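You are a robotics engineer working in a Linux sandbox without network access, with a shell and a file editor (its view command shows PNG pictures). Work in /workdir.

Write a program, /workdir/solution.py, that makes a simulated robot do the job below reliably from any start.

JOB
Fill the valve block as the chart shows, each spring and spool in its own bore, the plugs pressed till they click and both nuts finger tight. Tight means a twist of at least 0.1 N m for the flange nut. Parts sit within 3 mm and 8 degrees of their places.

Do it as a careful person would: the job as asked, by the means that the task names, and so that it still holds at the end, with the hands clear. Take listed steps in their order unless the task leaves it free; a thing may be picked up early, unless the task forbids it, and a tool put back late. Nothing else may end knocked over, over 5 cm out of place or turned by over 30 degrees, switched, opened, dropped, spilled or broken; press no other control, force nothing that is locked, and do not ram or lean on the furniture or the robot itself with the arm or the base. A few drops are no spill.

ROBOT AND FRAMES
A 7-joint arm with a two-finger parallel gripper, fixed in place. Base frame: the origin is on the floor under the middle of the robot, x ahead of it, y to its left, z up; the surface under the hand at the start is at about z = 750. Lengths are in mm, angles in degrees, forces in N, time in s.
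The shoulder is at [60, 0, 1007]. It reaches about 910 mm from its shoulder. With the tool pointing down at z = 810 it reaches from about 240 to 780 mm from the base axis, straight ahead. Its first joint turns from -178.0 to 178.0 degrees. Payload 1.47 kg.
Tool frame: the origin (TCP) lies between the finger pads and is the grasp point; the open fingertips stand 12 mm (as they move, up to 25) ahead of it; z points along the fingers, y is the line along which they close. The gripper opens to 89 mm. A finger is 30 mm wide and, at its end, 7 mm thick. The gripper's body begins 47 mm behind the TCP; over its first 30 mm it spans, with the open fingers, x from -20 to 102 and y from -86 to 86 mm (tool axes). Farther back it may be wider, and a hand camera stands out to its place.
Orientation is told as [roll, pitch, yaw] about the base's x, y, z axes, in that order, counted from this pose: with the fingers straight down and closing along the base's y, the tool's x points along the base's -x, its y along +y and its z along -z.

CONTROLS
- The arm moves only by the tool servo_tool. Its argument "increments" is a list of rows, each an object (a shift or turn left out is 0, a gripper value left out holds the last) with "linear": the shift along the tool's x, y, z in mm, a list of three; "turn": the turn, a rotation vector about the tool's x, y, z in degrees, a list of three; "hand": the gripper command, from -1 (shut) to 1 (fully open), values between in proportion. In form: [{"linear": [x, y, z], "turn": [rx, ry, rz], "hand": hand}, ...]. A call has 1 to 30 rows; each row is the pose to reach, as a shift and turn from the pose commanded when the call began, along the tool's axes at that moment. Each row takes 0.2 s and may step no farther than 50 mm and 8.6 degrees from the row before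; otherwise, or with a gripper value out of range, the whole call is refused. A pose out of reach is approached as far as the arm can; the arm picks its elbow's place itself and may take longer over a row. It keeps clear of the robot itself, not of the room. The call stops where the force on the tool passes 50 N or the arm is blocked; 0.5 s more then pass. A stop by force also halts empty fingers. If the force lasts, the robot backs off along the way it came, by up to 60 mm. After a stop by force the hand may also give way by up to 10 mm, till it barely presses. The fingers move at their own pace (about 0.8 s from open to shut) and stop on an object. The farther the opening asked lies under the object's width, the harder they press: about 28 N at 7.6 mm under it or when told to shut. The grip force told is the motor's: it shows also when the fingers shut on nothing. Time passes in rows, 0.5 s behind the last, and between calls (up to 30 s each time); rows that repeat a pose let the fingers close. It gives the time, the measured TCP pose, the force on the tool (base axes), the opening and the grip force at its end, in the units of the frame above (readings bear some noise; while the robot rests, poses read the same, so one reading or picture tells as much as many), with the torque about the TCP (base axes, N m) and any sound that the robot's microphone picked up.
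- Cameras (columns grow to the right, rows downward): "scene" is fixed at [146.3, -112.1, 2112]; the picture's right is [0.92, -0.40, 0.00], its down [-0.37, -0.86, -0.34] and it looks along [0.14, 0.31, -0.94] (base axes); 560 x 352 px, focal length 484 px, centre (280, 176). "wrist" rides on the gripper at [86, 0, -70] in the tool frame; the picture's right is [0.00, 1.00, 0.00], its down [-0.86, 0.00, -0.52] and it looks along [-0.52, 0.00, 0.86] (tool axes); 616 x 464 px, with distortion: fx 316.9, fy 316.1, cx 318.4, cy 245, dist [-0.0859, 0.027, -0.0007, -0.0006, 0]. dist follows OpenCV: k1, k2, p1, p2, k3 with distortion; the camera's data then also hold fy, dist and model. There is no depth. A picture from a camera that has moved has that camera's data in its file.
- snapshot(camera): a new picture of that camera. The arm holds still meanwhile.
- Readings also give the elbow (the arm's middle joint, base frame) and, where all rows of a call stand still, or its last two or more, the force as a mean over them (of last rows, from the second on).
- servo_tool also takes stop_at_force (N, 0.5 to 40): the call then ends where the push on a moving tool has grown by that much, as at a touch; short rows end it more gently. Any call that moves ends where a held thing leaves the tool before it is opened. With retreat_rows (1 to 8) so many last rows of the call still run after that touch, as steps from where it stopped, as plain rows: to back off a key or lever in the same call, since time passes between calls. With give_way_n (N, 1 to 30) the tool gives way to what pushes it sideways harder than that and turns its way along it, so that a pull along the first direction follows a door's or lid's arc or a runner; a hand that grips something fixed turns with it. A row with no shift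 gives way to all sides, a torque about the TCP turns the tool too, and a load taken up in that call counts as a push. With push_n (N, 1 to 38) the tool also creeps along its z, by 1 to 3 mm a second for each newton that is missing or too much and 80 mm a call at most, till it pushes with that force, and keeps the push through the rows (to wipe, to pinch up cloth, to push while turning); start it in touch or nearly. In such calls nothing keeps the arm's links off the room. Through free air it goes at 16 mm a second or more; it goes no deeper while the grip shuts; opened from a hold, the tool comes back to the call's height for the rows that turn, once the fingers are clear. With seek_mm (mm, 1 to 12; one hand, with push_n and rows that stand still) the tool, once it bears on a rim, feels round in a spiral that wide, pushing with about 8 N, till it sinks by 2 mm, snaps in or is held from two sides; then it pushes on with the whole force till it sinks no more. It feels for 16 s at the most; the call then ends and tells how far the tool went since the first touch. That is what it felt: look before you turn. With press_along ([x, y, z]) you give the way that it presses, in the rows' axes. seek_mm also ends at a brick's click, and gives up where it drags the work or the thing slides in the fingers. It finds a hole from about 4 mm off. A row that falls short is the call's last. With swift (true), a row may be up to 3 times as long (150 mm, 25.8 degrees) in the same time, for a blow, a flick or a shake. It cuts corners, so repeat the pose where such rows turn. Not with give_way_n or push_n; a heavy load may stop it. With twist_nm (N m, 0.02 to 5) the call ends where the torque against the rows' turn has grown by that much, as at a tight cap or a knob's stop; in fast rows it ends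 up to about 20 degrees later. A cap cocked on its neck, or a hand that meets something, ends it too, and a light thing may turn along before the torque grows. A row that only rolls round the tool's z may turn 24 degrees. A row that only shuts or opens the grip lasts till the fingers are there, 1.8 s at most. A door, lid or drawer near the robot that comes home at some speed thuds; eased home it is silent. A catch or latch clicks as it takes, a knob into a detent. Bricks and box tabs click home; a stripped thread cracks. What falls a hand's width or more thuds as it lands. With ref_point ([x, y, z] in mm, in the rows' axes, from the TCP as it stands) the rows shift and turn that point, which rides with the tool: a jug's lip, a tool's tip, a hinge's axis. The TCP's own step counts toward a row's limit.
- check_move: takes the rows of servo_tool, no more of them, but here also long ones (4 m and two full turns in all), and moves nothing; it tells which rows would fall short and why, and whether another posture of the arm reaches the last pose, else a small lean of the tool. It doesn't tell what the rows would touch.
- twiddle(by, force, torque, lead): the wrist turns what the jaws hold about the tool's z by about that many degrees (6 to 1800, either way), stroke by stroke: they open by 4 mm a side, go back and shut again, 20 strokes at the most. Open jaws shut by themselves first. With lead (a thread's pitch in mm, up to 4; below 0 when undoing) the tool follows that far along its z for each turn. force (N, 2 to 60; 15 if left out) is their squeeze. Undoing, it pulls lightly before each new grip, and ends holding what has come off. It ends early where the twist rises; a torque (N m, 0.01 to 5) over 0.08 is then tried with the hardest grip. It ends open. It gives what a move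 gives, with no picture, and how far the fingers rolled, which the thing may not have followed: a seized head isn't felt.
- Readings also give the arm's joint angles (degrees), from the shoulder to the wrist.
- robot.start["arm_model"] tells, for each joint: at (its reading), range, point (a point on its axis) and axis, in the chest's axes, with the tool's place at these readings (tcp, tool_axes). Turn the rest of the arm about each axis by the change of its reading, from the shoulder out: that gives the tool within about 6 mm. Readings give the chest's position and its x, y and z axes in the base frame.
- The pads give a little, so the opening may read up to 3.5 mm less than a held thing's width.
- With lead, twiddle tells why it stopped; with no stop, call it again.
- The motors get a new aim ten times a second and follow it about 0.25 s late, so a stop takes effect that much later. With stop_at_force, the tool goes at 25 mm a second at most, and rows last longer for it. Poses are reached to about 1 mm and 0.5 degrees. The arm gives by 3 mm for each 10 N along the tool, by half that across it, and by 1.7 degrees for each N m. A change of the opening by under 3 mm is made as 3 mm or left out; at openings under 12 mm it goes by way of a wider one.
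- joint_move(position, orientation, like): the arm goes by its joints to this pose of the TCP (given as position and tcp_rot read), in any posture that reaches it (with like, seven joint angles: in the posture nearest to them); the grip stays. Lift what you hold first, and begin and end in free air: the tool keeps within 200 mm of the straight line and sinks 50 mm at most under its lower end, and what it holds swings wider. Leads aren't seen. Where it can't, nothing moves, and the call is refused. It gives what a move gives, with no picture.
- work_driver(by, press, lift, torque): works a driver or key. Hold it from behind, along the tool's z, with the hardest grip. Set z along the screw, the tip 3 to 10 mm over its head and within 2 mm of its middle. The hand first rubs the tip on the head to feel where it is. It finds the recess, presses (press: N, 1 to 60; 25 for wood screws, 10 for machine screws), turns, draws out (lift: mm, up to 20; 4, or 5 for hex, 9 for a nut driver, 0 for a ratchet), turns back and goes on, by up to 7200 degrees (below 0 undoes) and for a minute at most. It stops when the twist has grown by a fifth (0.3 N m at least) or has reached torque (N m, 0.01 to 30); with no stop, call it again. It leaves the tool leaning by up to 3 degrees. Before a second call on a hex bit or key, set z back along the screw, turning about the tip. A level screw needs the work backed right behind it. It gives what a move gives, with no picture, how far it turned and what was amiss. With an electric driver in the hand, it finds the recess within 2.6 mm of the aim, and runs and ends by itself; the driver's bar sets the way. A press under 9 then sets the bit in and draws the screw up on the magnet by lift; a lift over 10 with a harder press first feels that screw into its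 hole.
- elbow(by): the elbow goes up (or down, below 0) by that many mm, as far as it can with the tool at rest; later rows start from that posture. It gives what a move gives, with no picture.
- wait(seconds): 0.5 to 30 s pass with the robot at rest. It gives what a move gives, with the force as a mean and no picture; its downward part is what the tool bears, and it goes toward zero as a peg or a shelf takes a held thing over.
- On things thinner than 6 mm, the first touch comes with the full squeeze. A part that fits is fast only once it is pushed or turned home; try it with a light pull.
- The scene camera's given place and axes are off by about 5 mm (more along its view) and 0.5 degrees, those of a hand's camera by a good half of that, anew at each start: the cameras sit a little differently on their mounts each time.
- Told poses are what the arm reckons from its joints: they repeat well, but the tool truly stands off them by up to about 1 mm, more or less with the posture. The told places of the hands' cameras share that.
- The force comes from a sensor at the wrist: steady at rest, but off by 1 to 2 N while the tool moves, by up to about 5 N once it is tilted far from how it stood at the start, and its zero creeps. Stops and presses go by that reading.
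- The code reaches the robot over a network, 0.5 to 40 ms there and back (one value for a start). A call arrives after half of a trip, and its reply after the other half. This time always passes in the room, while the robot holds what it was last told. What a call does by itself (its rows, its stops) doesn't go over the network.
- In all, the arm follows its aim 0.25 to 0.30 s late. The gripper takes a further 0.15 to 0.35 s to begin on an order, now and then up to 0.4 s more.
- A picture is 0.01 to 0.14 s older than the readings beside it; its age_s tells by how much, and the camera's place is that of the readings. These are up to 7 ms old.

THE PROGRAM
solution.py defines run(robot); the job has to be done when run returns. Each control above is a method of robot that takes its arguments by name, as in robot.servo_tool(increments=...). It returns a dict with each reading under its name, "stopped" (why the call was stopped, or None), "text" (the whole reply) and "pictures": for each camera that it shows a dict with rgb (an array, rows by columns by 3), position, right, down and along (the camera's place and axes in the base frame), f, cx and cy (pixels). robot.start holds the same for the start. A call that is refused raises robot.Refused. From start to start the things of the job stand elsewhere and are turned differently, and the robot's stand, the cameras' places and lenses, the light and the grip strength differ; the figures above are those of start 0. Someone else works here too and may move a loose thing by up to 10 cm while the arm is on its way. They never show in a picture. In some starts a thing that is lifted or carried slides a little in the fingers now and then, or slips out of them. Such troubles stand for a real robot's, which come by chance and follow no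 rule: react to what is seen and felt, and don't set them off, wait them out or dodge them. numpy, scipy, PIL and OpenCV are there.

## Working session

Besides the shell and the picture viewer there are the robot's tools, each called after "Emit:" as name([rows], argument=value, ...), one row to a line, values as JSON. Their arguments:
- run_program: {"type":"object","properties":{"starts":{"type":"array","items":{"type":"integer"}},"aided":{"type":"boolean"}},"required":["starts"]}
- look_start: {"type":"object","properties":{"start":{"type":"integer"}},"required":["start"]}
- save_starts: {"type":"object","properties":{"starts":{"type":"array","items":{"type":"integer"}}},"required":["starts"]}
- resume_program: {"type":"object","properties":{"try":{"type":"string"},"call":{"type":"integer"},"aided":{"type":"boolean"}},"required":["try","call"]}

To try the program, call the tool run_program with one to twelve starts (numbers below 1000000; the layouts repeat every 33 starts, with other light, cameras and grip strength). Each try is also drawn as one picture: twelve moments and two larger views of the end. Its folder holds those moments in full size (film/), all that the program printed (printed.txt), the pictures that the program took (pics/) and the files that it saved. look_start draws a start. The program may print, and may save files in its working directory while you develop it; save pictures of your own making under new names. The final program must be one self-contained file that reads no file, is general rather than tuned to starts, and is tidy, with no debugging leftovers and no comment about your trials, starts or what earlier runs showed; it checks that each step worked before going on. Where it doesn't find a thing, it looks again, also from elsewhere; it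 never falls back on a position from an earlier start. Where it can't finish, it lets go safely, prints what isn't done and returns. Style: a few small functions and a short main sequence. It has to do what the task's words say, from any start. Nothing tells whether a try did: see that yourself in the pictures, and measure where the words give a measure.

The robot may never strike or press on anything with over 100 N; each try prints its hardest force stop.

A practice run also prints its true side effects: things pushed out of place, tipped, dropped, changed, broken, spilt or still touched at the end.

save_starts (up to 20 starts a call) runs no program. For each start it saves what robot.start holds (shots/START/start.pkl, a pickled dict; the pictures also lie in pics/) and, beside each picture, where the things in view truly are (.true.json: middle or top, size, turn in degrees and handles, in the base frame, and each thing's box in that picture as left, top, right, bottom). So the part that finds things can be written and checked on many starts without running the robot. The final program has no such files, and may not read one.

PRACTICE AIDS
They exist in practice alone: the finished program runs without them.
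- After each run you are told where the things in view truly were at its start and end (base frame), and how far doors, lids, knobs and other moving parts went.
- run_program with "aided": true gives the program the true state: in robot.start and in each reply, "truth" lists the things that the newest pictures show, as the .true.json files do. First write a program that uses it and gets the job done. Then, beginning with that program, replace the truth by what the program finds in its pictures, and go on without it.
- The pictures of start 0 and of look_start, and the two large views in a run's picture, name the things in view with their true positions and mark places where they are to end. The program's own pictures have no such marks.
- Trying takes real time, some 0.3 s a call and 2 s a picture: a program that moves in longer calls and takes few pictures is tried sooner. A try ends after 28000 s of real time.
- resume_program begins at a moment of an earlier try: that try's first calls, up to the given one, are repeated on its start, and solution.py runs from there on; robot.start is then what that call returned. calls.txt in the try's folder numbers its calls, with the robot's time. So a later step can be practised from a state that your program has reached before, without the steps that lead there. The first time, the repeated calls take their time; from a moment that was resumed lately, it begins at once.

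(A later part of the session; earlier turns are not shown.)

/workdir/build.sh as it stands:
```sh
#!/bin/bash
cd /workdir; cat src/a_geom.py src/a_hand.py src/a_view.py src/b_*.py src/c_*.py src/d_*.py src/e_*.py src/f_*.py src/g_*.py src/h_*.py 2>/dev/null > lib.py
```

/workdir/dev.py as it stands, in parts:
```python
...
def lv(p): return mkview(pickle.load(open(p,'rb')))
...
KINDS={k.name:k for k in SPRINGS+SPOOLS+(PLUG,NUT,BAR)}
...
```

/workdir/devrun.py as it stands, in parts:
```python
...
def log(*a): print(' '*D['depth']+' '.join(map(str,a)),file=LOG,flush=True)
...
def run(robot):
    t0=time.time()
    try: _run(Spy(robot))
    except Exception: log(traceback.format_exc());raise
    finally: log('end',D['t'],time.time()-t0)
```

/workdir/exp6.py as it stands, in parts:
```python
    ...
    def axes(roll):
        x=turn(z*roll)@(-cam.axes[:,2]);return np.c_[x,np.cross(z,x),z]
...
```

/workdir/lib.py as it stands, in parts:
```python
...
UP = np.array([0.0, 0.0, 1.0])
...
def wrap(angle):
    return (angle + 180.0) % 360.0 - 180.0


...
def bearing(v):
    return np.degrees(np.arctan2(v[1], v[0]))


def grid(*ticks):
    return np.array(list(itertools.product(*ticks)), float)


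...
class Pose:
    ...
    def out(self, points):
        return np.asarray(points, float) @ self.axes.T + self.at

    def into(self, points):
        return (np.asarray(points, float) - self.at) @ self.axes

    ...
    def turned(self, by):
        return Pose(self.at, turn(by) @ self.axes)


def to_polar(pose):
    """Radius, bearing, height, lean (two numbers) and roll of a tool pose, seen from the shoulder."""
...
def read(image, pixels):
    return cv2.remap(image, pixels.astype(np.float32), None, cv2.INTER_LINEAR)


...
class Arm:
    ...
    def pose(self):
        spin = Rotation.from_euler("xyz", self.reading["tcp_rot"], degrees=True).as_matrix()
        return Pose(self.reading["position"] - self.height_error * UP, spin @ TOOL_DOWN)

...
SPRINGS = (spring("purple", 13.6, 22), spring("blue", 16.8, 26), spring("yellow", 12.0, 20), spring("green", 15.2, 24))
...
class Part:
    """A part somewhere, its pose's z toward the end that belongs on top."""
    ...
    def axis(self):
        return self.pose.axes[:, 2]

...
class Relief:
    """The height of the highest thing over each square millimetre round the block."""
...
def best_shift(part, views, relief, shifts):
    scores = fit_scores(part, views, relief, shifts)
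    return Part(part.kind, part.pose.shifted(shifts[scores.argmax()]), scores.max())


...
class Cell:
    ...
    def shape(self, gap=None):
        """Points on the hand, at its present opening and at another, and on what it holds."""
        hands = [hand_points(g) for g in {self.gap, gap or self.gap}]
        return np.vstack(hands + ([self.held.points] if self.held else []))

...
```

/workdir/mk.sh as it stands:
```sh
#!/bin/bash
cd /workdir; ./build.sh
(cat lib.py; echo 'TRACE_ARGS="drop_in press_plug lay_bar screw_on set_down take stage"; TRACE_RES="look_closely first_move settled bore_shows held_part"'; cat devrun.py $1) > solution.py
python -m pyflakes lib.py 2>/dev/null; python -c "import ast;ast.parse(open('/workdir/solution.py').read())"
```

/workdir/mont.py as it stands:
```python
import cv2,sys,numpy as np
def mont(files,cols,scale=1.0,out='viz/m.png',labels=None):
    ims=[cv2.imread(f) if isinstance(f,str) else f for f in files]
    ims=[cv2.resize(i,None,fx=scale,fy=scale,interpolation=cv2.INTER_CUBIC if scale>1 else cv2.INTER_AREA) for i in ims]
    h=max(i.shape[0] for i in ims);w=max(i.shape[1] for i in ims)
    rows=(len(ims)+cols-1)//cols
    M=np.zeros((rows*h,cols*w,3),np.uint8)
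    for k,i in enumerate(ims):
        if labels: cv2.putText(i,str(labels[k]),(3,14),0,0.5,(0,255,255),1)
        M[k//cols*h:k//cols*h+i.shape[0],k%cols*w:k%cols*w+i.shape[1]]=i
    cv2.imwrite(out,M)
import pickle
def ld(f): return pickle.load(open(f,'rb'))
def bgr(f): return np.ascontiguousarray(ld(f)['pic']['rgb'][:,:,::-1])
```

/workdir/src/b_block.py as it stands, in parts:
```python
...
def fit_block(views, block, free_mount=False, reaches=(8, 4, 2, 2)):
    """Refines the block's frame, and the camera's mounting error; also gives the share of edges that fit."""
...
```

Emit:
run_program(starts=[0,7], aided=true)

```text
start 0: the program crashed; ended at 81 s after 53 calls; force stops 0; side effects: none; picture: runs/014_start0/film.png
truly, at the start (base frame, mm): purple spring middle [476.0, 225.0, 761.0], turned -93.0 degrees; gold spool middle [366.0, 174.0, 771.0], turned 30.0 degrees; blue spring middle [224.0, 239.0, 763.0], turned -150.0 degrees; silver spool middle [520.0, 359.0, 769.0], turned -3.0 degrees; yellow spring middle [302.0, 179.0, 760.0], turned -73.0 degrees; red spool middle [105.0, 511.0, 772.0], turned -154.0 degrees; green spring middle [213.0, 585.0, 762.0], turned 117.0 degrees; black spool middle [235.0, 622.0, 770.0], turned -132.0 degrees; retaining bar middle [566.0, 120.0, 764.0], turned -45.0 degrees; bore plug middle [418.0, 145.0, 760.0], turned 114.0 degrees; bore plug middle [372.0, 261.0, 760.0], turned -113.0 degrees; bore plug middle [545.0, 222.0, 760.0], turned 75.0 degrees; bore plug middle [308.0, 273.0, 760.0], turned -157.0 degrees; flange nut middle [481.0, 103.0, 755.0], turned 161.0 degrees; flange nut middle [552.0, -56.0, 755.0], turned -79.0 degrees
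truly, at the end (base frame, mm): purple spring middle [476.0, 225.0, 761.0], turned -93.0 degrees; gold spool middle [366.0, 174.0, 771.0], turned 30.0 degrees; silver spool middle [520.0, 359.0, 769.0], turned -3.0 degrees; yellow spring middle [302.0, 179.0, 760.0], turned -73.0 degrees; red spool middle [105.0, 511.0, 772.0], turned -154.0 degrees; green spring middle [213.0, 585.0, 762.0], turned 117.0 degrees; black spool middle [235.0, 622.0, 770.0], turned -132.0 degrees; retaining bar middle [566.0, 120.0, 764.0], turned -45.0 degrees; bore plug middle [418.0, 145.0, 760.0], turned 114.0 degrees; bore plug middle [372.0, 261.0, 760.0], turned -113.0 degrees; bore plug middle [545.0, 222.0, 760.0], turned 75.0 degrees; bore plug middle [308.0, 273.0, 760.0], turned -157.0 degrees; flange nut middle [481.0, 103.0, 755.0], turned 161.0 degrees; valve chart middle [575.0, 515.0, 908.0], turned -51.0 degrees; pinion pin middle [682.0, -88.0, 772.0], turned -45.0 degrees; planet pinion middle [771.0, -42.0, 760.0], turned -38.0 degrees
truly, parts that move: blue mailer right inner wall turns from 90 (shut) to 0 (open) degrees: 0 at the start, 0 to 0 on the way, 0 at the end; blue mailer right wall top turns from 90 (shut) to 0 (open) degrees: 0 at the start, 0 to 0 on the way, 0 at the end; blue mailer right back ear turns from 90 (shut) to 0 (open) degrees: 0 at the start, 0 to 0 on the way, 0 at the end; blue mailer right outer wall turns from 90 (shut) to 0 (open) degrees: -0 at the start, -0 to -0 on the way, -0 at the end; blue mailer right front ear turns from 90 (shut) to 0 (open) degrees: -0 at the start, -0 to -0 on the way, -0 at the end
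Traceback (most recent call last):
  File "solution.py", line 1337, in run
    try: _run(Spy(robot))
         ~~~~^^^^^^^^^^^^
  File "solution.py", line 1235, in run
    if step(cell, kind, x):
       ~~~~^^^^^^^^^^^^^^^
  File "solution.py", line 1282, in g
    try: r=f(*a,**k)
           ~^^^^^^^^
  File "solution.py", line 1184, in drop_in
    goal, pose, view = bring(cell, [place(cell, kind, x, height) for height in (-6.0, -4.0, -2.0, 0.0, 2.0, 4.0)])
                       ~~~~~^^^^^^^^^^^^^^^^^^^^^^^^^^^^^^^^^^^^^^^^^^^^^^^^^^^^^^^^^^^^^^^^^^^^^^^^^^^^^^^^^^^^^^
  File "solution.py", line 1177, in bring
    move = fetch(cell, goals)
  File "solution.py", line 1156, in fetch
    move = first_move(part, goals, relief, square=kind is NUT)
  File "solution.py", line 1282, in g
    try: r=f(*a,**k)
           ~^^^^^^^^
  File "solution.py", line 921, in first_move
    parts = [part] + [Part(part.kind, part.pose.turned(UP * 180.0))] * (part.kind in SPRINGS and abs(part.axis[2]) < 0.99)
                     ~~~~~~~~~~~~~~~~~~~~~~~~~~~~~~~~~~~~~~~~~~~~~~~~^~~~~~~~~~~~~~~~~~~~~~~~~~~~~~~~~~~~~~~~~~~~~~~~~~~~~
TypeError: can't multiply sequence by non-int of type 'numpy.bool'

start 7: the program crashed; ended at 79 s after 47 calls; force stops 0; side effects: none; picture: runs/014_start7/film.png
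truly, at the start (base frame, mm): gold spool middle [365.0, 329.0, 771.0], turned 122.0 degrees; blue spring middle [473.0, 244.0, 763.0], turned 128.0 degrees; silver spool middle [421.0, 141.0, 769.0], turned 41.0 degrees; yellow spring middle [427.0, 269.0, 760.0], turned -109.0 degrees; red spool middle [583.0, 421.0, 772.0], turned -73.0 degrees; green spring middle [351.0, 377.0, 762.0], turned -58.0 degrees; black spool middle [346.0, 498.0, 770.0], turned -161.0 degrees; retaining bar middle [485.0, -15.0, 764.0], turned -90.0 degrees; bore plug middle [629.0, 213.0, 760.0], turned 140.0 degrees; bore plug middle [324.0, 110.0, 760.0], turned -89.0 degrees; bore plug middle [364.0, -173.0, 760.0], turned -148.0 degrees; bore plug middle [568.0, 26.0, 760.0], turned -46.0 degrees; flange nut middle [644.0, 114.0, 755.0], turned -40.0 degrees; flange nut middle [396.0, 43.0, 755.0], turned 16.0 degrees
truly, at the end (base frame, mm): purple spring middle [646.0, 351.0, 761.0], turned -56.0 degrees; gold spool middle [365.0, 329.0, 771.0], turned 122.0 degrees; blue spring middle [473.0, 244.0, 763.0], turned 128.0 degrees; silver spool middle [421.0, 141.0, 769.0], turned 41.0 degrees; yellow spring middle [427.0, 269.0, 760.0], turned -109.0 degrees; red spool middle [583.0, 421.0, 772.0], turned -73.0 degrees; green spring middle [351.0, 377.0, 762.0], turned -58.0 degrees; black spool middle [346.0, 498.0, 770.0], turned -161.0 degrees; bore plug middle [629.0, 213.0, 760.0], turned 140.0 degrees; bore plug middle [324.0, 110.0, 760.0], turned -89.0 degrees; valve chart middle [816.0, 223.0, 908.0], turned -98.0 degrees; seal kit middle [480.0, 660.0, 759.0], turned -4.0 degrees; blue mailer right inner wall middle [472.0, 753.0, 751.0], turned to 0.0 degrees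 (shut 90.0, open 0.0)
truly, parts that move: blue mailer right inner wall turns from 90 (shut) to 0 (open) degrees: 0 at the start, 0 to 0 on the way, 0 at the end; blue mailer right wall top turns from 90 (shut) to 0 (open) degrees: 0 at the start, 0 to 0 on the way, 0 at the end; blue mailer right back ear turns from 90 (shut) to 0 (open) degrees: 0 at the start, 0 to 0 on the way, 0 at the end; blue mailer right front ear turns from 90 (shut) to 0 (open) degrees: -0 at the start, -0 to -0 on the way, -0 at the end; blue mailer right outer wall turns from 90 (shut) to 0 (open) degrees: -0 at the start, -0 to -0 on the way, -0 at the end
Traceback (most recent call last):
  File "solution.py", line 1337, in run
    try: _run(Spy(robot))
         ~~~~^^^^^^^^^^^^
  File "solution.py", line 1235, in run
    if step(cell, kind, x):
       ~~~~^^^^^^^^^^^^^^^
  File "solution.py", line 1282, in g
    try: r=f(*a,**k)
           ~^^^^^^^^
  File "solution.py", line 1184, in drop_in
    goal, pose, view = bring(cell, [place(cell, kind, x, height) for height in (-6.0, -4.0, -2.0, 0.0, 2.0, 4.0)])
                       ~~~~~^^^^^^^^^^^^^^^^^^^^^^^^^^^^^^^^^^^^^^^^^^^^^^^^^^^^^^^^^^^^^^^^^^^^^^^^^^^^^^^^^^^^^^
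  File "solution.py", line 1177, in bring
    move = fetch(cell, goals)
  File "solution.py", line 1156, in fetch
    move = first_move(part, goals, relief, square=kind is NUT)
  File "solution.py", line 1282, in g
    try: r=f(*a,**k)
           ~^^^^^^^^
  File "solution.py", line 921, in first_move
    parts = [part] + [Part(part.kind, part.pose.turned(UP * 180.0))] * (part.kind in SPRINGS and abs(part.axis[2]) < 0.99)
                     ~~~~~~~~~~~~~~~~~~~~~~~~~~~~~~~~~~~~~~~~~~~~~~~~^~~~~~~~~~~~~~~~~~~~~~~~~~~~~~~~~~~~~~~~~~~~~~~~~~~~~
TypeError: can't multiply sequence by non-int of type 'numpy.bool'
```

```bash
cd /workdir && python - <<'EOF'
def sub(f,a,b):
    s=open(f).read();assert a in s,(f,a);open(f,'w').write(s.replace(a,b))
sub('src/g_plan.py','''    parts = [part] + [Part(part.kind, part.pose.turned(UP * 180.0))] * (part.kind in SPRINGS and abs(part.axis[2]) < 0.99)
''','''    parts = [part]
    if part.kind in SPRINGS and abs(part.axis[2]) < 0.99:
        parts.append(Part(part.kind, Pose(part.pose.at, part.pose.axes * [1, -1, -1])))
''')
sub('devrun.py','log(traceback.format_exc());raise',"log(traceback.format_exc());print('CRASH')")
EOF
./mk.sh; grep -v "^ *look [0-9]" runs/014_start0/log.txt | head -40 | cut -c1-220
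```

```text
survey [ 0.03  0.97 -0.06 -0.2   0.2   0.34  2.79] [459.45 331.24 834.  ]
 . elbow {'by': 150} [ -1.6   1.6 123. ] [0.1, -0.1, -0.1] [0.02, 0.01, 0.0] gap 88.8  {'out of reach, approached as far as the arm can': 'row 1'} [2.3, 13.1, 41.0, 106.0, -9.6, 64.5, -88.4]
     []
 . elbow {'by': 150} [-90.3  22.9 141.4] [-0.2, -0.2, -0.2] [0.01, -0.04, -0.02] gap 88.8  {'out of reach, approached as far as the arm can': 'row 1'} [16.1, -4.5, 33.6, 132.9, -0.9, 19.3, 6.2]
     []
 . elbow {'by': 150} [-300.3   22.   141.3] [-0.2, -0.4, -0.2] [0.03, -0.04, -0.01] gap 88.8  {'out of reach, approached as far as the arm can': 'row 1'} [31.6, 10.6, 43.4, 115.6, -39.9, 34.5, 56.9]
     []
 . elbow {'by': 150} [-309.1 -177.1  142.5] [-0.2, -0.3, -0.1] [0.01, -0.04, -0.02] gap 88.8  {'out of reach, approached as far as the arm can': 'row 1'} [72.5, -23.0, 16.5, 146.3, -25.9, 35.5, 62.3]
     []
   <retaining bar [224.4 -74.4 -68.9] ax1.00 s1.01 err[-0.8 -0.2  0.6]t0>
   <purple spring [ 87.6 -64.4 -71.2] ax1.00 s0.80 err[-0.3 -1.3  1.8]t0>
   <blue spring [ -99.9 -232.4  -68. ] ax1.00 s0.63 err[ 0.4 -1.1  3. ]t0>
   <yellow spring [  -2.6 -219.4  -72.2] ax1.00 s0.72 err[ 0.3 -0.9  1.8]t0>
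   <green spring [-351.4    4.6  -72. ] ax1.00 s0.87 err[ 1.5 -1.7  0. ]t0>
   <gold spool [  46.7 -177.   -61.3] ax1.00 s0.79 err[ 1.1 -0.8  1.2]t0>
   <silver spool [ 23.8  61.8 -63.9] ax1.00 s0.62 err[ 0.1 -1.   0.6]t0>
   <red spool [-376.8 -124.   -62.7] ax1.00 s0.82 err[ 0.5 -0.5 -1.2]t0>
   <black spool [-362.    46.8  -63.5] ax1.00 s0.72 err[ 2.  -1.3  0. ]t0>
   <bore plug [ -10.6 -112.6  -72.8] ax1.00 s0.78 err[ 0.3 -1.8  1.2]t0>
   <bore plug [138.6 -17.4 -74. ] ax1.00 s0.89 err[-0.  -1.2  0. ]t0>
   <bore plug [ -64.6 -149.4  -72.2] ax1.00 s0.78 err[ 0.1 -1.5  1.8]t0>
   <bore plug [ 102.8 -161.2  -71.6] ax1.00 s0.77 err[-0.  -0.4  2.4]t0>
   <flange nut [ 176.  -146.8  -78.5] ax1.00 s0.78 err[-1.3 -0.   0. ]t0>
   <flange nut [ 339.7 -208.8  -77.3] ax1.00 s0.67 err[  70.4 -159.7    1.2]t0>
 . servo_tool {'stop_at_force': 3.0} [-0.4 -0.4 24.6] [-0.2, -0.6, 0.6] [0.08, 0.0, 0.01] gap 24.4 stopped in row 8: the force on the tool changed by as much as was asked; the commanded pose now lies on the ro  
lower -> 3.97
drop_in( purple spring -54.00) call 44 t67
  . elbow {'by': 150} [-0.2 -0.7 36.8] [0.3, -0.2, -0.3] [0.03, 0.05, 0.0] gap 24.4  {'out of reach, approached as far as the arm can': 'row 1'} [68.8, 17.8, -31.1, 113.9, 11.5, 51.2, -13.2]
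      []
  . elbow {'by': 150} [ 91.8 -65.2   8.6] [0.0, -0.3, -0.4] [0.05, 0.01, 0.0] gap 24.4  {'out of reach, approached as far as the arm can': 'row 1'} [64.9, 13.5, -38.0, 125.7, 12.0, 44.4, 80.6]
      []
  settled -> <purple spring [ 87.2 -64.4 -73. ] ax1.00 s0.90 err[-0.6 -1.   0. ]t0>
 look_closely -> <purple spring [ 87.2 -64.4 -73. ] ax1.00 s0.90 err[-0.6 -1.   0. ]t0>
Traceback (most recent call last):
  File "solution.py", line 1337, in run
    try: _run(Spy(robot))
         ~~~~^^^^^^^^^^^^
  File "solution.py", line 1235, in run
    if step(cell, kind, x):
       ~~~~^^^^^^^^^^^^^^^
```

Emit:
run_program(starts=[0,7], aided=true)

```text
start 0: the program ran to its end; ended at 652 s after 364 calls; force stops 0; side effects: none; picture: runs/015_start0/film.png
truly, at the start (base frame, mm): purple spring middle [476.0, 225.0, 761.0], turned -93.0 degrees; gold spool middle [366.0, 174.0, 771.0], turned 30.0 degrees; blue spring middle [224.0, 239.0, 763.0], turned -150.0 degrees; silver spool middle [520.0, 359.0, 769.0], turned -3.0 degrees; yellow spring middle [302.0, 179.0, 760.0], turned -73.0 degrees; red spool middle [105.0, 511.0, 772.0], turned -154.0 degrees; green spring middle [213.0, 585.0, 762.0], turned 117.0 degrees; black spool middle [235.0, 622.0, 770.0], turned -132.0 degrees; retaining bar middle [566.0, 120.0, 764.0], turned -45.0 degrees; bore plug middle [418.0, 145.0, 760.0], turned 114.0 degrees; bore plug middle [372.0, 261.0, 760.0], turned -113.0 degrees; bore plug middle [545.0, 222.0, 760.0], turned 75.0 degrees; bore plug middle [308.0, 273.0, 760.0], turned -157.0 degrees; flange nut middle [481.0, 103.0, 755.0], turned 161.0 degrees; flange nut middle [552.0, -56.0, 755.0], turned -79.0 degrees
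truly, at the end (base frame, mm): black spool middle [497.0, 296.0, 835.0], turned 100.0 degrees; retaining bar middle [566.0, 120.0, 764.0], turned -45.0 degrees; bore plug middle [436.0, 336.0, 844.0], turned 72.0 degrees; bore plug middle [372.0, 261.0, 760.0], turned -113.0 degrees; bore plug middle [472.0, 319.0, 837.0], turned 128.0 degrees; flange nut middle [481.0, 103.0, 755.0], turned 161.0 degrees; valve chart middle [575.0, 515.0, 908.0], turned -51.0 degrees; seal kit middle [85.0, 594.0, 759.0], turned 41.0 degrees
truly, parts that move: blue mailer right inner wall turns from 90 (shut) to 0 (open) degrees: 0 at the start, 0 to 0 on the way, 0 at the end; blue mailer right wall top turns from 90 (shut) to 0 (open) degrees: 0 at the start, 0 to 0 on the way, 0 at the end; blue mailer right back ear turns from 90 (shut) to 0 (open) degrees: 0 at the start, 0 to 0 on the way, 0 at the end; blue mailer right outer wall turns from 90 (shut) to 0 (open) degrees: -0 at the start, -0 to -0 on the way, -0 at the end; blue mailer right front ear turns from 90 (shut) to 0 (open) degrees: -0 at the start, -0 to -0 on the way, -0 at the end; blue mailer right lid wing turns from 90 (shut) to 0 (open) degrees: 0 at the start, 0 to 0 on the way, 0 at the end
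the fingers met something on their way to the bore plug
the fingers met something on their way to the bore plug
the fingers met something on their way to the bore plug
the fingers met something on their way to the bore plug

start 7: the program ran to its end; ended at 984 s after 392 calls; force stops 0; side effects: none; picture: runs/015_start7/film.png
truly, at the start (base frame, mm): gold spool middle [365.0, 329.0, 771.0], turned 122.0 degrees; blue spring middle [473.0, 244.0, 763.0], turned 128.0 degrees; silver spool middle [421.0, 141.0, 769.0], turned 41.0 degrees; yellow spring middle [427.0, 269.0, 760.0], turned -109.0 degrees; red spool middle [583.0, 421.0, 772.0], turned -73.0 degrees; green spring middle [351.0, 377.0, 762.0], turned -58.0 degrees; black spool middle [346.0, 498.0, 770.0], turned -161.0 degrees; retaining bar middle [485.0, -15.0, 764.0], turned -90.0 degrees; bore plug middle [629.0, 213.0, 760.0], turned 140.0 degrees; bore plug middle [324.0, 110.0, 760.0], turned -89.0 degrees; bore plug middle [364.0, -173.0, 760.0], turned -148.0 degrees; bore plug middle [568.0, 26.0, 760.0], turned -46.0 degrees; flange nut middle [644.0, 114.0, 755.0], turned -40.0 degrees; flange nut middle [396.0, 43.0, 755.0], turned 16.0 degrees
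truly, at the end (base frame, mm): retaining bar middle [560.0, 210.0, 849.0], turned 90.0 degrees; bore plug middle [560.0, 192.0, 836.0], turned 50.0 degrees; bore plug middle [560.0, 264.0, 836.0], turned -29.0 degrees; bore plug middle [560.0, 228.0, 836.0], turned -44.0 degrees; bore plug middle [560.0, 156.0, 836.0], turned 42.0 degrees; flange nut middle [560.0, 130.0, 857.0], turned 106.0 degrees; flange nut middle [560.0, 290.0, 857.0], turned 59.0 degrees; valve chart middle [816.0, 223.0, 908.0], turned -98.0 degrees
truly, parts that move: blue mailer right inner wall turns from 90 (shut) to 0 (open) degrees: 0 at the start, 0 to 0 on the way, 0 at the end; blue mailer right wall top turns from 90 (shut) to 0 (open) degrees: 0 at the start, 0 to 0 on the way, 0 at the end; blue mailer right back ear turns from 90 (shut) to 0 (open) degrees: 0 at the start, 0 to 0 on the way, 0 at the end; blue mailer right front ear turns from 90 (shut) to 0 (open) degrees: -0 at the start, -0 to -0 on the way, -0 at the end; blue mailer right outer wall turns from 90 (shut) to 0 (open) degrees: -0 at the start, -0 to -0 on the way, -0 at the end
```

```bash
cd /workdir && cat > lg.sh <<'EOF'
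#!/bin/bash
# compact log
grep -vE "^ *look [0-9]+  j|^ *\[\]$|elbow|settled|^take|^ take" $1/log.txt | sed -E 's/stopped in row [0-9]+: the force on the tool changed by as much.*/TOUCH/; s/stop_at_force/f/; s/servo_tool //; s/ +/ /g; s/look_closely/lc/; s/first_move -> //' | cut -c1-${2:-200}
EOF
chmod +x lg.sh; ./lg.sh runs/015_start7 | tail -n +17; grep -c elbow runs/015_start7/log.txt
```

```text
 . {'f': 3.0} [-0.2 -0.5 25.1] [0.0, -0.2, 0.6] [0.01, 0.03, 0.0] gap 23.9 TOUCH
lower -> 4.47
drop_in( purple spring -54.00) call 40 t66
 lc -> <purple spring [-140.3 86.6 -73. ] ax1.00 s0.82 err[-0. -0.4 0. ]t0>
 <move c0.9 lean 0/0 side 120/-180 grip 8,-3 goal [-54. -0. 5.]>
 lower -> -0.85
 look 16 held off [ 0.8 -0.1 0.3] tilt [1] gap 14.1 j [ 18 -8 58 -57]
 . {'f': 3.0} [-46.1 -0.1 25. ] [0.0, -0.2, 0.7] [0.04, 0.0, 0.0] gap 14.1 TOUCH
 lower -> 1.46
 in block: []
drop_in -> True
drop_in( gold spool -54.00) call 63 t104
 lc -> <gold spool [-118.1 -195. -62.5] ax1.00 s0.72 err[-0.6 -0.1 0. ]t0>
 <move c0.5 lean 0/0 side 135/-180 grip 0,-1 goal [-54. -0. 15.5]>
 lower -> -0.16
 look 21 held off [0.6 0.2 0.1] tilt [0] gap 14.4 j [ 29 -13 61 -54]
 lower -> -1.00
 in block: [('gold spoo', [-51.6, 1.8], 813.0, 10)]
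drop_in -> True
drop_in( blue spring -18.00) call 88 t144
 lc -> <blue spring [-33.4 -86.3 -71. ] ax1.00 s0.81 err[-0.1 -0.1 0. ]t0>
 <move c0.4 lean 0/0 side 135/120 grip 0,-5 goal [-18. -0. 7.]>
 lower -> 0.27
 look 26 held off [ 1. -0.3 0. ] tilt [0] gap 16.7 j [ 31 -14 56 4]
 lower -> 0.60
 in block: [('gold spoo', [-53.6, 0.8], 781.0, 0), ('blue spri', [-17.6, 0.8], 764.0, 0)]
drop_in -> True
drop_in( silver spool -18.00) call 113 t185
 lc -> <silver spool [ 69.3 -139. -64.5] ax1.00 s0.76 err[-0.9 0.4 0. ]t0>
 <move c0.3 lean 0/0 side 105/120 grip 0,-11 goal [-18. -0. 13.5]>
 lower -> -0.22
 look 31 held off [ 1.2 -0.5 -0.2] tilt [0] gap 17.7 j [ 5 -2 55 -4]
 lower -> 0.80
 in block: [('gold spoo', [-53.6, 0.8], 781.0, 0), ('blue spri', [-17.6, 0.8], 764.0, 0), ('silver sp', [-17.6, 0.8], 785.0, 0)]
drop_in -> True
drop_in( yellow spring 18.00) call 136 t220
 lc -> <yellow spring [ -58.6 -132.6 -74. ] ax1.00 s0.59 err[-0.4 0.3 0. ]t0>
 <move c0.4 lean 0/0 side 120/105 grip 0,-2 goal [18. 0. 4.]>
 lower -> -0.10
 look 36 held off [ 0.5 -0.1 0.2] tilt [1] gap 12.3 j [-2 1 53 6]
 lower -> 1.20
 in block: [('blue spri', [-17.6, 0.8], 764.0, 0), ('silver sp', [-17.6, 0.8], 785.0, 0)]
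drop_in -> True
drop_in( red spool 18.00) call 158 t255
 lc -> <red spool [-210.2 22.6 -61.5] ax1.00 s0.81 err[-0.9 -0.5 0. ]t0>
 <move c0.4 lean 0/0 side 135/105 grip 0,-5 goal [18. 0. 16.5]>
 lower -> -0.12
 look 41 held off [ 0.5 -0.4 -0.4] tilt [0] gap 12.7 j [ 0 0 55 6]
 lower -> -0.40
 in block: [('blue spri', [-17.6, 0.8], 764.0, 0), ('silver sp', [-17.6, 0.8], 785.0, 0), ('red spool', [18.4, 0.9], 779.0, 0)]
drop_in -> True
drop_in( green spring 54.00) call 180 t292
 lc -> <green spring [-165.8 -208.4 -72. ] ax1.00 s0.80 err[-0. -0.4 0. ]t0>
 <move c0.9 lean 0/0 side 135/-180 grip -8,-4 goal [54. 0. 6.]>
 lower -> -0.25
 look 46 held off [ 1.3 -0. -0.3] tilt [0] gap 15.2 j [ -1 0 54 -72]
 lower -> 1.18
 in block: [('red spool', [18.4, 0.9], 779.0, 0)]
drop_in -> True
drop_in( black spool 54.00) call 202 t328
 lc -> <black spool [-287.4 -213.2 -63.5] ax1.00 s0.71 err[0.4 0.1 0. ]t0>
 <move c0.6 lean 0/0 side 150/-180 grip 0,0 goal [54. 0. 14.5]>
 lower -> -0.34
 look 51 held off [ 1.6 -0.3 -0. ] tilt [0] gap 16.0 j [-13 4 56 -75]
 lower -> -0.20
 in block: [('red spool', [18.4, 0.9], 779.0, 0), ('black spo', [56.4, 1.9], 813.0, 11)]
drop_in -> True
press_plug( bore plug -54.00) call 224 t366
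 lc -> <bore plug [ 101.1 -235.1 -74. ] ax1.00 s0.87 err[-0.1 -0.3 0. ]t0>
 <move c0.7 lean 0/0 side 120/-180 grip 4,-0 goal [-54. -0. 2.]>
 lower -> 0.30
 look 56 held off [ 0.4 0.2 -0.1] tilt [0, 0, 0, 0] gap 23.6 j [ -2 1 58 -63]
 . {'f': 3.0} [-48.8 0.5 32.7] [1.6, -1.9, -1.4] [-0.02, -0.01, 0.0] gap 23.6 TOUCH
 lower -> 5.32
 . {'push_n': 30, 'seek_mm': 2} [-48.8 0.7 25.2] [1.0, -1.4, -0.4] [0.0, 0.15, 0.05] gap 23.6 stopped in row 10: it sank and bears again, or is held from two sides; the commanded pose is now the measu
 ['stopped in row 10: it sank and bears again, or is held from two sides; the commanded pose is now the measured one']
 in block: [('gold spoo', [-53.6, 0.8], 781.0, 0), ('blue spri', [-17.6, 0.8], 764.0, 0), ('silver sp', [-17.6, 0.8], 785.0, 0), ('bore plug', [-53.6, 0.8], 826.0, 0)]
press_plug -> True
press_plug( bore plug -18.00) call 247 t423
 lc -> <bore plug [ 383.7 -195.4 -74. ] ax1.00 s0.91 err[-0.9 0. 0. ]t0>
 <move c0.5 lean 0/0 side 60/165 grip 0,-0 goal [-18. -0. 2.]>
 lower -> 0.30
 look 61 held off [ 0.9 -0.2 0.1] tilt [0, 0, 0, 0] gap 23.9 j [ -1 0 54 -50]
 . {'f': 3.0} [-17. -0.2 33.8] [0.4, -1.1, -0.3] [0.01, 0.06, 0.02] gap 23.9 TOUCH
 lower -> 6.40
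 . {'push_n': 30, 'seek_mm': 2} [-17. 0.5 25.2] [1.0, -0.2, -0.1] [-0.03, 0.05, 0.01] gap 23.6 stopped in row 10: it sank and bears again, or is held from two sides; the commanded pose is now the meas
 ['stopped in row 10: it sank and bears again, or is held from two sides; the commanded pose is now the measured one']
 in block: [('gold spoo', [-53.6, 0.8], 781.0, 0), ('blue spri', [-17.6, 0.8], 764.0, 0), ('silver sp', [-17.6, 0.8], 785.0, 0), ('red spool', [18.4, 0.9], 779.0, 0), ('bore plug', [-53.6, 0.8], 826.0
press_plug -> True
press_plug( bore plug 18.00) call 272 t467
 lc -> <bore plug [ -2.2 69.5 -74. ] ax1.00 s0.77 err[-0.3 -0.5 0. ]t0>
 <move c0.9 lean 0/0 side -105/165 grip 0,-0 goal [18. 0. 2.]>
 lower -> -1.00
 look 66 held off [0.8 0.2 0.2] tilt [0, 0, 0, 0] gap 23.9 j [ 8 -3 54 -52]
 . {'f': 3.0} [18.1 0.4 31.9] [0.8, -0.5, -1.0] [0.01, -0.03, 0.02] gap 23.9 TOUCH
 lower -> 4.50
 . {'push_n': 30, 'seek_mm': 2} [17.7 0.6 27.3] [2.3, -1.1, -1.9] [0.08, 0.19, -0.01] gap 23.9 stopped in row 10: it sank and bears again, or is held from two sides; the commanded pose is now the meas
 ['stopped in row 10: it sank and bears again, or is held from two sides; the commanded pose is now the measured one']
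 in block: [('blue spri', [-17.6, 0.8], 764.0, 0), ('silver sp', [-17.6, 0.8], 785.0, 0), ('red spool', [18.4, 0.9], 779.0, 0), ('black spo', [56.4, 1.9], 813.0, 11), ('bore plug', [18.4, 0.9], 826.0,
press_plug -> True
press_plug( bore plug 54.00) call 295 t510
 lc -> <bore plug [185.1 8.8 -74. ] ax1.00 s0.86 err[-0.4 -0.7 0. ]t0>
 <move c0.8 lean 0/0 side 90/-180 grip -4,-0 goal [54. 0. 2.]>
 lower -> 0.20
 look 71 held off [ 0.4 0. -0.1] tilt [0, 0, 0, 0] gap 23.9 j [ 5 -1 54 -71]
 . {'f': 3.0} [49.7 0.9 56.7] [0.2, 0.2, -0.7] [-0.01, 0.02, 0.0] gap 23.9 TOUCH
 lower -> 29.40
 . {'push_n': 30, 'seek_mm': 2} [50.4 0.5 27.6] [0.2, -0.5, -0.9] [0.05, 0.02, 0.01] gap 23.9 stopped in row 10: it sank and bears again, or is held from two sides; the commanded pose is now the measu
 ['stopped in row 10: it sank and bears again, or is held from two sides; the commanded pose is now the measured one']
 in block: [('red spool', [18.4, 0.9], 779.0, 0), ('black spo', [53.4, 0.9], 783.0, 0), ('bore plug', [18.4, 0.9], 826.0, 0), ('bore plug', [54.4, 0.9], 827.0, 0)]
press_plug -> True
lay_bar( retaining bar 0.00) call 317 t552
 lc -> <retaining bar [224.9 -74.3 -69.5] ax1.00 s0.97 err[-0.5 0.6 0. ]t0>
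 <move c0.5 lean 0/0 side 0/-180 grip 0,-10 goal [ 0. 0. 23.5]>
 lower -> -0.13
 look 76 held off [ 0.5 0.4 -0.1] tilt [0] gap 25.6 j [ 4 -2 55 -66]
 . {'f': 2.0} [ 0.1 0.9 41. ] [-0.1, -0.4, -2.1] [-0.02, -0.01, 0.0] gap 25.6 TOUCH
 lower -> 13.90
 in block: [('blue spri', [-17.6, 0.8], 764.0, 0), ('silver sp', [-17.6, 0.8], 785.0, 0), ('red spool', [18.4, 0.9], 779.0, 0), ('retaining', [0.4, 0.9], 846.0, 0), ('bore plug', [18.4, 0.9], 826.0, 0
lay_bar -> True
screw_on( flange nut -80.00) call 340 t594
 lc -> <flange nut [ 167.6 -163.2 -78.5] ax1.00 s0.76 err[-0.3 0.1 0. ]t0>
 <move c0.4 lean 0/0 side 90/120 grip 0,-2 goal [-80. 0. 30.5]>
 lower -> -0.05
 look 81 held off [ 0.6 -0.2 0.2] tilt [0, 0] gap 14.4 j [14 -7 60 5]
 . {'f': 3.0} [-79.5 -0.2 53.4] [0.3, 0.0, -0.1] [0.01, 0.02, 0.0] gap 12.7 TOUCH
 lower -> 3.80
 . twiddle {'by': 1080, 'lead': 1.25, 'torque': 0.15} [-79.5 0.5 50.3] [0.2, -0.2, -0.6] [0.06, 0.03, 0.0] gap 21.3 {'fingers rolled': 1060.0, 'strokes': 7} 
 . twiddle {'by': 1080, 'lead': 1.25, 'torque': 0.15} [-78.7 -0.4 47.4] [-0.1, -0.1, -0.6] [0.05, 0.0, -0.01] gap 21.3 {'fingers rolled': 900.0, 'strokes': 6} 
 . twiddle {'by': 1080, 'lead': 1.25, 'torque': 0.15} [-79.5 0.7 46.5] [-0.1, -0.1, -0.4] [0.05, 0.0, 0.0] gap 21.3 the twist at the wrist rose to the torque asked for {'fingers rolled': 183.0, 'strok
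 in block: [('gold spoo', [-53.6, 0.8], 781.0, 0), ('bore plug', [-53.6, 0.8], 826.0, 0), ('flange nu', [-79.6, 0.7], 851.0, 0)]
screw_on -> True
screw_on( flange nut 80.00) call 365 t784
 lc -> <flange nut [ 96.4 84.8 -78.5] ax1.00 s0.72 err[-0.3 -0.2 0. ]t0>
 <move c0.9 lean 0/0 side -60/105 grip 0,-2 goal [80. -0. 30.5]>
 lower -> -0.25
 look 86 held off [-0.6 -0.1 -0.1] tilt [0] gap 14.8 j [ 1 0 55 0]
 . {'f': 3.0} [80.5 -0. 54.1] [0.4, -0.4, -0.2] [0.06, 0.02, 0.02] gap 14.4 TOUCH
 lower -> 4.00
 . twiddle {'by': 1080, 'lead': 1.25, 'torque': 0.15} [80.3 1. 50.7] [-0.2, -0.2, -0.7] [0.06, 0.01, 0.0] gap 22.4 {'fingers rolled': 1060.0, 'strokes': 7} 
 . twiddle {'by': 1080, 'lead': 1.25, 'torque': 0.15} [80.5 0.8 46.6] [-0.1, -0.1, -0.4] [0.06, 0.01, 0.01] gap 21.3 {'heard': 'snap', 'fingers rolled': 1080.0, 'strokes': 7} 
 . twiddle {'by': 1080, 'lead': 1.25, 'torque': 0.15} [80.6 0.4 46.7] [0.0, -0.1, -0.7] [0.06, 0.03, 0.0] gap 21.3 the twist at the wrist rose to the torque asked for {'fingers rolled': 11.0, 'strokes
 in block: [('black spo', [53.4, 0.9], 783.0, 0), ('bore plug', [54.4, 0.9], 826.0, 0), ('flange nu', [80.4, 1.0], 851.0, 0)]
screw_on -> True
end 984.1 721.2084407806396
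8
```

```bash
cd /workdir && ./lg.sh runs/015_start0 | tail -n +20 | grep -v "^ lc\|<move" | head -90
```

```text
 lower -> -0.05
 look 16 held off [-0.3 -0.8 0.1] tilt [1] gap 14.0 j [-30 10 54 83]
 . {'f': 3.0} [-46.2 0.2 24.9] [0.1, -0.3, 0.4] [0.05, 0.0, 0.0] gap 14.0 TOUCH
 lower -> 1.00
 in block: []
drop_in -> True
drop_in( gold spool -54.00) call 69 t126
 lower -> 0.14
 look 21 held off [ 1.9 0.7 -0.1] tilt [0] gap 14.4 j [ -60 23 59 -105]
 lower -> -0.30
 in block: [('gold spoo', [-52.5, 0.5], 814.0, 11)]
drop_in -> True
drop_in( blue spring -18.00) call 95 t167
 lower -> 0.07
 look 26 held off [ 0.9 -0.6 0. ] tilt [0] gap 16.8 j [-23 8 52 -8]
 . {'f': 3.0} [-17.8 -0.5 24.8] [0.3, -0.5, 0.5] [0.04, 0.02, 0.01] gap 16.8 TOUCH
 lower -> 0.90
 in block: [('gold spoo', [-54.6, -0.2], 781.0, 0)]
drop_in -> True
drop_in( silver spool -18.00) call 118 t204
 lower -> 0.08
 look 31 held off [1.4 0.2 0.2] tilt [0] gap 17.2 j [16 -5 53 1]
 lower -> -0.10
 in block: [('gold spoo', [-54.6, -0.2], 781.0, 0), ('silver sp', [-17.9, -1.4], 815.0, 11)]
drop_in -> True
drop_in( yellow spring 18.00) call 142 t252
 lower -> 0.20
 look 36 held off [ 0.7 -0.3 -1.6] tilt [0] gap 12.0 j [11 -4 52 -4]
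 . {'f': 3.0} [18.2 -0.9 24.6] [0.2, -0.3, 0.2] [0.06, 0.02, -0.01] gap 12.0 TOUCH
 lower -> 0.60
 in block: [('silver sp', [-17.9, -1.4], 815.0, 11)]
drop_in -> True
drop_in( red spool 18.00) call 164 t286
 lower -> 0.68
 look 41 held off [ 1.8 -0.4 -0.2] tilt [0] gap 12.7 j [-15 4 54 -10]
 lower -> 0.50
 in block: [('silver sp', [-17.9, -1.4], 815.0, 11), ('red spool', [16.8, 0.9], 779.0, 0)]
drop_in -> True
drop_in( green spring 54.00) call 188 t326
 lower -> -0.05
 look 46 held off [ 0.1 -0.9 0.2] tilt [0] gap 15.2 j [-11 4 54 77]
 . {'f': 3.0} [45.8 0.1 25. ] [0.3, -0.3, 0.5] [0.05, 0.04, 0.0] gap 15.2 TOUCH
 lower -> 1.30
 in block: [('red spool', [16.8, 0.9], 779.0, 0), ('green spr', [53.5, 1.2], 764.0, 0)]
drop_in -> True
drop_in( black spool 54.00) call 210 t366
 lower -> 0.36
 look 51 held off [ 0.6 -0.3 0.1] tilt [0] gap 16.0 j [-35 11 57 71]
 lower -> -0.30
 in block: [('red spool', [16.8, 0.9], 779.0, 0), ('green spr', [53.5, 1.2], 764.0, 0), ('black spo', [51.4, 1.9], 813.0, 11)]
drop_in -> True
press_plug( bore plug -54.00) call 233 t407
 lower -> 0.00
 look 56 held off [ 0.4 -0.3 0.2] tilt [0, 0, 0, 0] gap 23.7 j [13 -3 54 93]
 . {'f': 3.0} [-50.1 0.1 29.3] [0.5, -0.2, -0.3] [0.07, 0.09, -0.01] gap 23.7 TOUCH
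 lower -> 2.20
 . {'push_n': 30, 'seek_mm': 2} [-50.5 0.3 28.5] [-5.1, -4.6, 8.2] [-0.06, 0.28, 0.04] gap 23.7 {'the tool went since the first touch': [0.1, 0.2, 0.0]} 
 in block: [('gold spoo', [-54.6, -0.2], 781.0, 0), ('silver sp', [-19.3, -1.4], 815.0, 10), ('bore plug', [-54.6, 1.2], 827.0, 0)]
press_plug -> True
press_plug( bore plug -18.00) call 259 t471
 lower -> 0.00
 look 61 held off [-1.3 -0.5 -0.1] tilt [9, 0, 0, 0] gap 24.1 j [ 8 -3 55 74]
 . {'f': 3.0} [-16.6 -12.9 42.5] [-3.9, -5.4, 2.5] [-0.05, 0.18, 0.01] gap 24.1 TOUCH
 lower -> 15.60
 . {'push_n': 30, 'seek_mm': 2} [-17.9 -14.7 24.5] [-0.4, -0.9, 0.7] [0.05, 0.07, -0.02] gap 23.1 stopped in row 10: it sank and bears again, or is held from two sides; the commanded pose is now the m
 ['stopped in row 10: it sank and bears again, or is held from two sides; the commanded pose is now the measured one']
 in block: [('gold spoo', [-54.6, -0.2], 781.0, 0), ('silver sp', [-18.6, 0.7], 785.0, 0), ('red spool', [16.8, 0.9], 779.0, 0), ('bore plug', [-19.9, -14.8], 834.0, 0), ('bore plug', [-54.6, 1.2], 82
press_plug -> True
press_plug( bore plug 18.00) call 281 t510
 lower -> 0.50
 look 66 held off [ 0.2 -1.1 -0.3] tilt [0, 0, 0, 0] gap 24.1 j [ 4 -1 52 69]
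 . {'f': 3.0} [17.3 -0.2 29.1] [0.8, 0.7, -1.1] [0.15, 0.02, -0.01] gap 24.1 TOUCH
 lower -> 1.70
 . {'push_n': 30, 'seek_mm': 2} [17.7 -0.2 28.7] [0.2, 3.9, 6.1] [0.17, 0.13, 0.02] gap 24.1 {'the tool went since the first touch': [0.0, -0.2, 0.0]} 
 in block: [('silver sp', [-18.6, 0.7], 785.0, 0), ('red spool', [16.8, 0.9], 779.0, 0), ('green spr', [53.5, 1.2], 764.0, 0), ('black spo', [51.4, 1.9], 813.0, 11), ('bore plug', [17.5, 0.2], 827.0, 
press_plug -> True
press_plug( bore plug 54.00) call 304 t562
 . {'f': 4.0} [ -10.9 -116.8 -46.7] [0.1, -0.4, 1.4] [0.16, -0.06, 0.02] gap 32.8 TOUCH
 lower -> 2.60
 TROUBLE the fingers met something on their way to the bore plug
 TROUBLE the fingers met something on their way to the bore plug
in block: []
press_plug( bore plug 54.00) call 319 t586
 . {'f': 4.0} [ -10.9 -116.3 -46.1] [0.2, -0.2, 1.0] [0.15, -0.02, 0.02] gap 32.8 TOUCH
 lower -> 3.20
 TROUBLE the fingers met something on their way to the bore plug
 TROUBLE the fingers met something on their way to the bore plug
in block: []
press_plug( bore plug 54.00) call 334 t607
 . {'f': 4.0} [ -10.7 -116.6 -46.4] [0.3, -0.4, 0.9] [0.17, -0.02, 0.02] gap 32.8 TOUCH
```

```bash
cd /workdir && grep -o "'heard'[^,}]*" runs/015_start*/log.txt; grep -A12 "press_plug( bore plug -18" runs/015_start0/log.txt | cut -c1-170 | grep -E "move|look 61|settled"; cat > t17.py <<'EOF'
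from dev import *
import sys
for run in sys.argv[1:]:
  print(run)
  for f in sorted(glob.glob(f'runs/{run}/v*.pkl')):
    v=lv(f)
    if not v.held: continue
    b=Pose(**v.block);k=KINDS[v.held[0]];h=Pose(**v.held[1])
    nb,_,q=fit_block([v],b,reaches=(4,2,2))
    p=Part(k,Pose(v.tool.out(h.at),v.tool.axes@h.axes))
    w=lv(f);w.clear=np.ones(w.rgb.shape[:2],np.float32)
    R=Relief(b);r=p
    for st in (.5,.1): r=best_shift(r,[w],R,grid(*[st*np.arange(-6,7)]*2,[0]))
    aim=np.r_[p.pose.at[:2],834]
    d=nb.out(b.into(aim))-aim
    T=[t for t in v.truth if t['name']==k.name]
    te=min((v.tool.into(t['centre'])-h.at for t in T),key=np.linalg.norm)
    q7=to_polar(v.tool)
    print(f[-7:-4],f'{k.name[:10]:10} side {wrap(bearing(v.tool.axes[:,0])-bearing(b.axes[:,0])):4.0f} blockfit uv',(d@b.axes)[:2],'tool',(d@v.tool.axes)[:2],f'yaw {wrap(bearing(nb.axes[:,0])-bearing(b.axes[:,0])):.2f} q{q:.2f} held',((r.pose.at-p.pose.at)@v.tool.axes)[:2],f's{r.score:.2f} true',te[:2].round(1),'rel uv',((d-(r.pose.at-p.pose.at))@b.axes)[:2])
EOF
python t17.py 015_start7 015_start0
```

```text
runs/015_start7/log.txt:'heard': 'snap'
runs/015_start7/log.txt:'heard': 'snap'
runs/015_start7/log.txt:'heard': 'snap'
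runs/015_start7/log.txt:'heard': 'snap'
  settled -> <bore plug [ 103.1 -161.1  -74. ] ax1.00 s0.73 err[-0.7 -0.3  0. ]t0>
 first_move -> <move c0.6 lean 0/0 side 60/15 grip 0,-0 goal [-18.   0.   2.]>
 take( <move c0.6 lean 0/0 side 60/15 grip 0,-0 goal [-18.   0.   2.]>) call 265 t481
  settled -> <bore plug [ 102.4 -160.9  -74. ] ax1.00 s0.78 err[-1.   0.4  0. ]t0>
 look 61 held off [-1.3 -0.5 -0.1] tilt [9, 0, 0, 0] gap 24.1 j [ 8 -3 55 74]
015_start7
016 purple spr side  180 blockfit uv [0.32 0.18] tool [-0.32  0.18] yaw 0.10 q0.48 held [-0.8 -0.5] s0.34 true [ 0.8 -0.1] rel uv [-0.48  0.68]
021 gold spool side -180 blockfit uv [0.35 0.05] tool [-0.35  0.04] yaw 0.15 q0.39 held [-1.  -0.2] s0.60 true [0.6 0.2] rel uv [-0.65  0.24]
026 blue sprin side  120 blockfit uv [-0.12 -0.76] tool [-0.6  -0.49] yaw 0.16 q0.44 held [-2.1  -0.17] s0.32 true [ 1.  -0.3] rel uv [-1.03  1.14]
031 silver spo side  120 blockfit uv [ 0.39 -0.75] tool [-0.84 -0.04] yaw 0.14 q0.52 held [-1.07 -0.15] s0.47 true [ 1.2 -0.5] rel uv [-0.01  0.25]
036 yellow spr side  105 blockfit uv [-0.05 -0.8 ] tool [-0.76 -0.25] yaw 0.08 q0.49 held [-1.19 -0.21] s0.46 true [ 0.5 -0.1] rel uv [-0.15  0.4 ]
041 red spool  side  105 blockfit uv [ 0.44 -0.8 ] tool [-0.88  0.22] yaw 0.07 q0.50 held [-1.6   0.19] s0.59 true [ 0.5 -0.4] rel uv [-0.16  0.7 ]
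046 green spri side  180 blockfit uv [0.14 0.37] tool [-0.14  0.37] yaw -0.02 q0.64 held [-0.5  0.3] s0.31 true [ 1.3 -0. ] rel uv [-0.36  0.07]
051 black spoo side  180 blockfit uv [0.54 0.23] tool [-0.54  0.24] yaw -0.01 q0.64 held [-1.1 -0.4] s0.23 true [ 1.6 -0.3] rel uv [-0.56  0.63]
056 bore plug  side  180 blockfit uv [0.49 0.35] tool [-0.49  0.35] yaw 0.06 q0.53 held [-1.6 -0.4] s0.17 true [0.4 0.2] rel uv [-1.11  0.75]
061 bore plug  side  165 blockfit uv [ 0.84 -0.1 ] tool [-0.84  0.12] yaw 0.08 q0.40 held [0.32 0.43] s0.24 true [ 0.9 -0.2] rel uv [ 1.04 -0.6 ]
066 bore plug  side  165 blockfit uv [-1.51  0.27] tool [ 1.53 -0.13] yaw 0.05 q0.37 held [-0.96 -0.47] s0.34 true [0.8 0.2] rel uv [-2.31  0.97]
071 bore plug  side  180 blockfit uv [0.12 0.36] tool [-0.11  0.36] yaw -0.03 q0.34 held [-0.8  -0.29] s0.26 true [0.4 0. ] rel uv [-0.68  0.66]
076 retaining  side  180 blockfit uv [0.59 0.38] tool [-0.59  0.38] yaw -0.03 q0.25 held [ 0.8 -0. ] s0.81 true [0.5 0.4] rel uv [1.39 0.38]
081 flange nut side  120 blockfit uv [0.83 2.07] tool [1.38 1.75] yaw -0.27 q0.09 held [-0.66 -0.26] s0.60 true [ 0.6 -0.2] rel uv [0.73 2.77]
086 flange nut side  105 blockfit uv [0.48 2.14] tool [1.94 1.02] yaw -0.17 q0.04 held [-1.45 -0.39] s0.65 true [-0.6 -0.1] rel uv [0.48 3.64]
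015_start0
016 purple spr side   -0 blockfit uv [-0.29  0.21] tool [-0.29 -0.21] yaw 0.05 q0.63 held [-1.35 -1.19] s0.29 true [-0.3 -0.8] rel uv [ 1.06 -0.99]
021 gold spool side -180 blockfit uv [ 0.32 -0.86] tool [-0.32 -0.86] yaw 0.11 q0.40 held [-0.43 -0.99] s0.68 true [1.9 0.7] rel uv [-0.11  0.13]
026 blue sprin side   90 blockfit uv [-0.68 -0.99] tool [-0.99 -0.68] yaw -0.32 q0.48 held [-1.56 -0.98] s0.38 true [ 0.9 -0.6] rel uv [0.3  0.57]
031 silver spo side   90 blockfit uv [-0.66 -0.68] tool [-0.68 -0.66] yaw -0.32 q0.59 held [-0.51 -1.2 ] s0.44 true [1.4 0.2] rel uv [ 0.54 -0.18]
036 yellow spr side   90 blockfit uv [-0.63 -0.79] tool [-0.8  -0.63] yaw -0.34 q0.53 held [-2.33  0.37] s0.41 true [ 0.7 -0.3] rel uv [-1.    1.54]
041 red spool  side   90 blockfit uv [-0.69 -0.29] tool [-0.3  -0.69] yaw -0.27 q0.58 held [-0.29 -1.27] s0.67 true [ 1.8 -0.4] rel uv [ 0.58 -0.  ]
046 green spri side    0 blockfit uv [-0.39  0.77] tool [-0.39 -0.77] yaw -0.08 q0.43 held [-1.   -0.98] s0.40 true [ 0.1 -0.9] rel uv [ 0.61 -0.21]
051 black spoo side    0 blockfit uv [-0.62  0.42] tool [-0.62 -0.42] yaw -0.08 q0.33 held [-0.85 -0.7 ] s0.39 true [ 0.6 -0.3] rel uv [ 0.23 -0.28]
056 bore plug  side    0 blockfit uv [-0.16  0.11] tool [-0.16 -0.12] yaw 0.00 q0.53 held [-0.07 -0.07] s0.41 true [ 0.4 -0.3] rel uv [-0.09  0.04]
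061 bore plug  side   15 blockfit uv [-0.66  0.28] tool [-0.57 -0.44] yaw -0.03 q0.52 held [-1.66 -0.65] s0.46 true [-1.3 -0.5] rel uv [1.11 0.08]
066 bore plug  side   15 blockfit uv [-0.94  0.3 ] tool [-0.83 -0.54] yaw -0.00 q0.35 held [-0.66 -0.54] s0.48 true [ 0.2 -1.1] rel uv [-0.16 -0.04]
```

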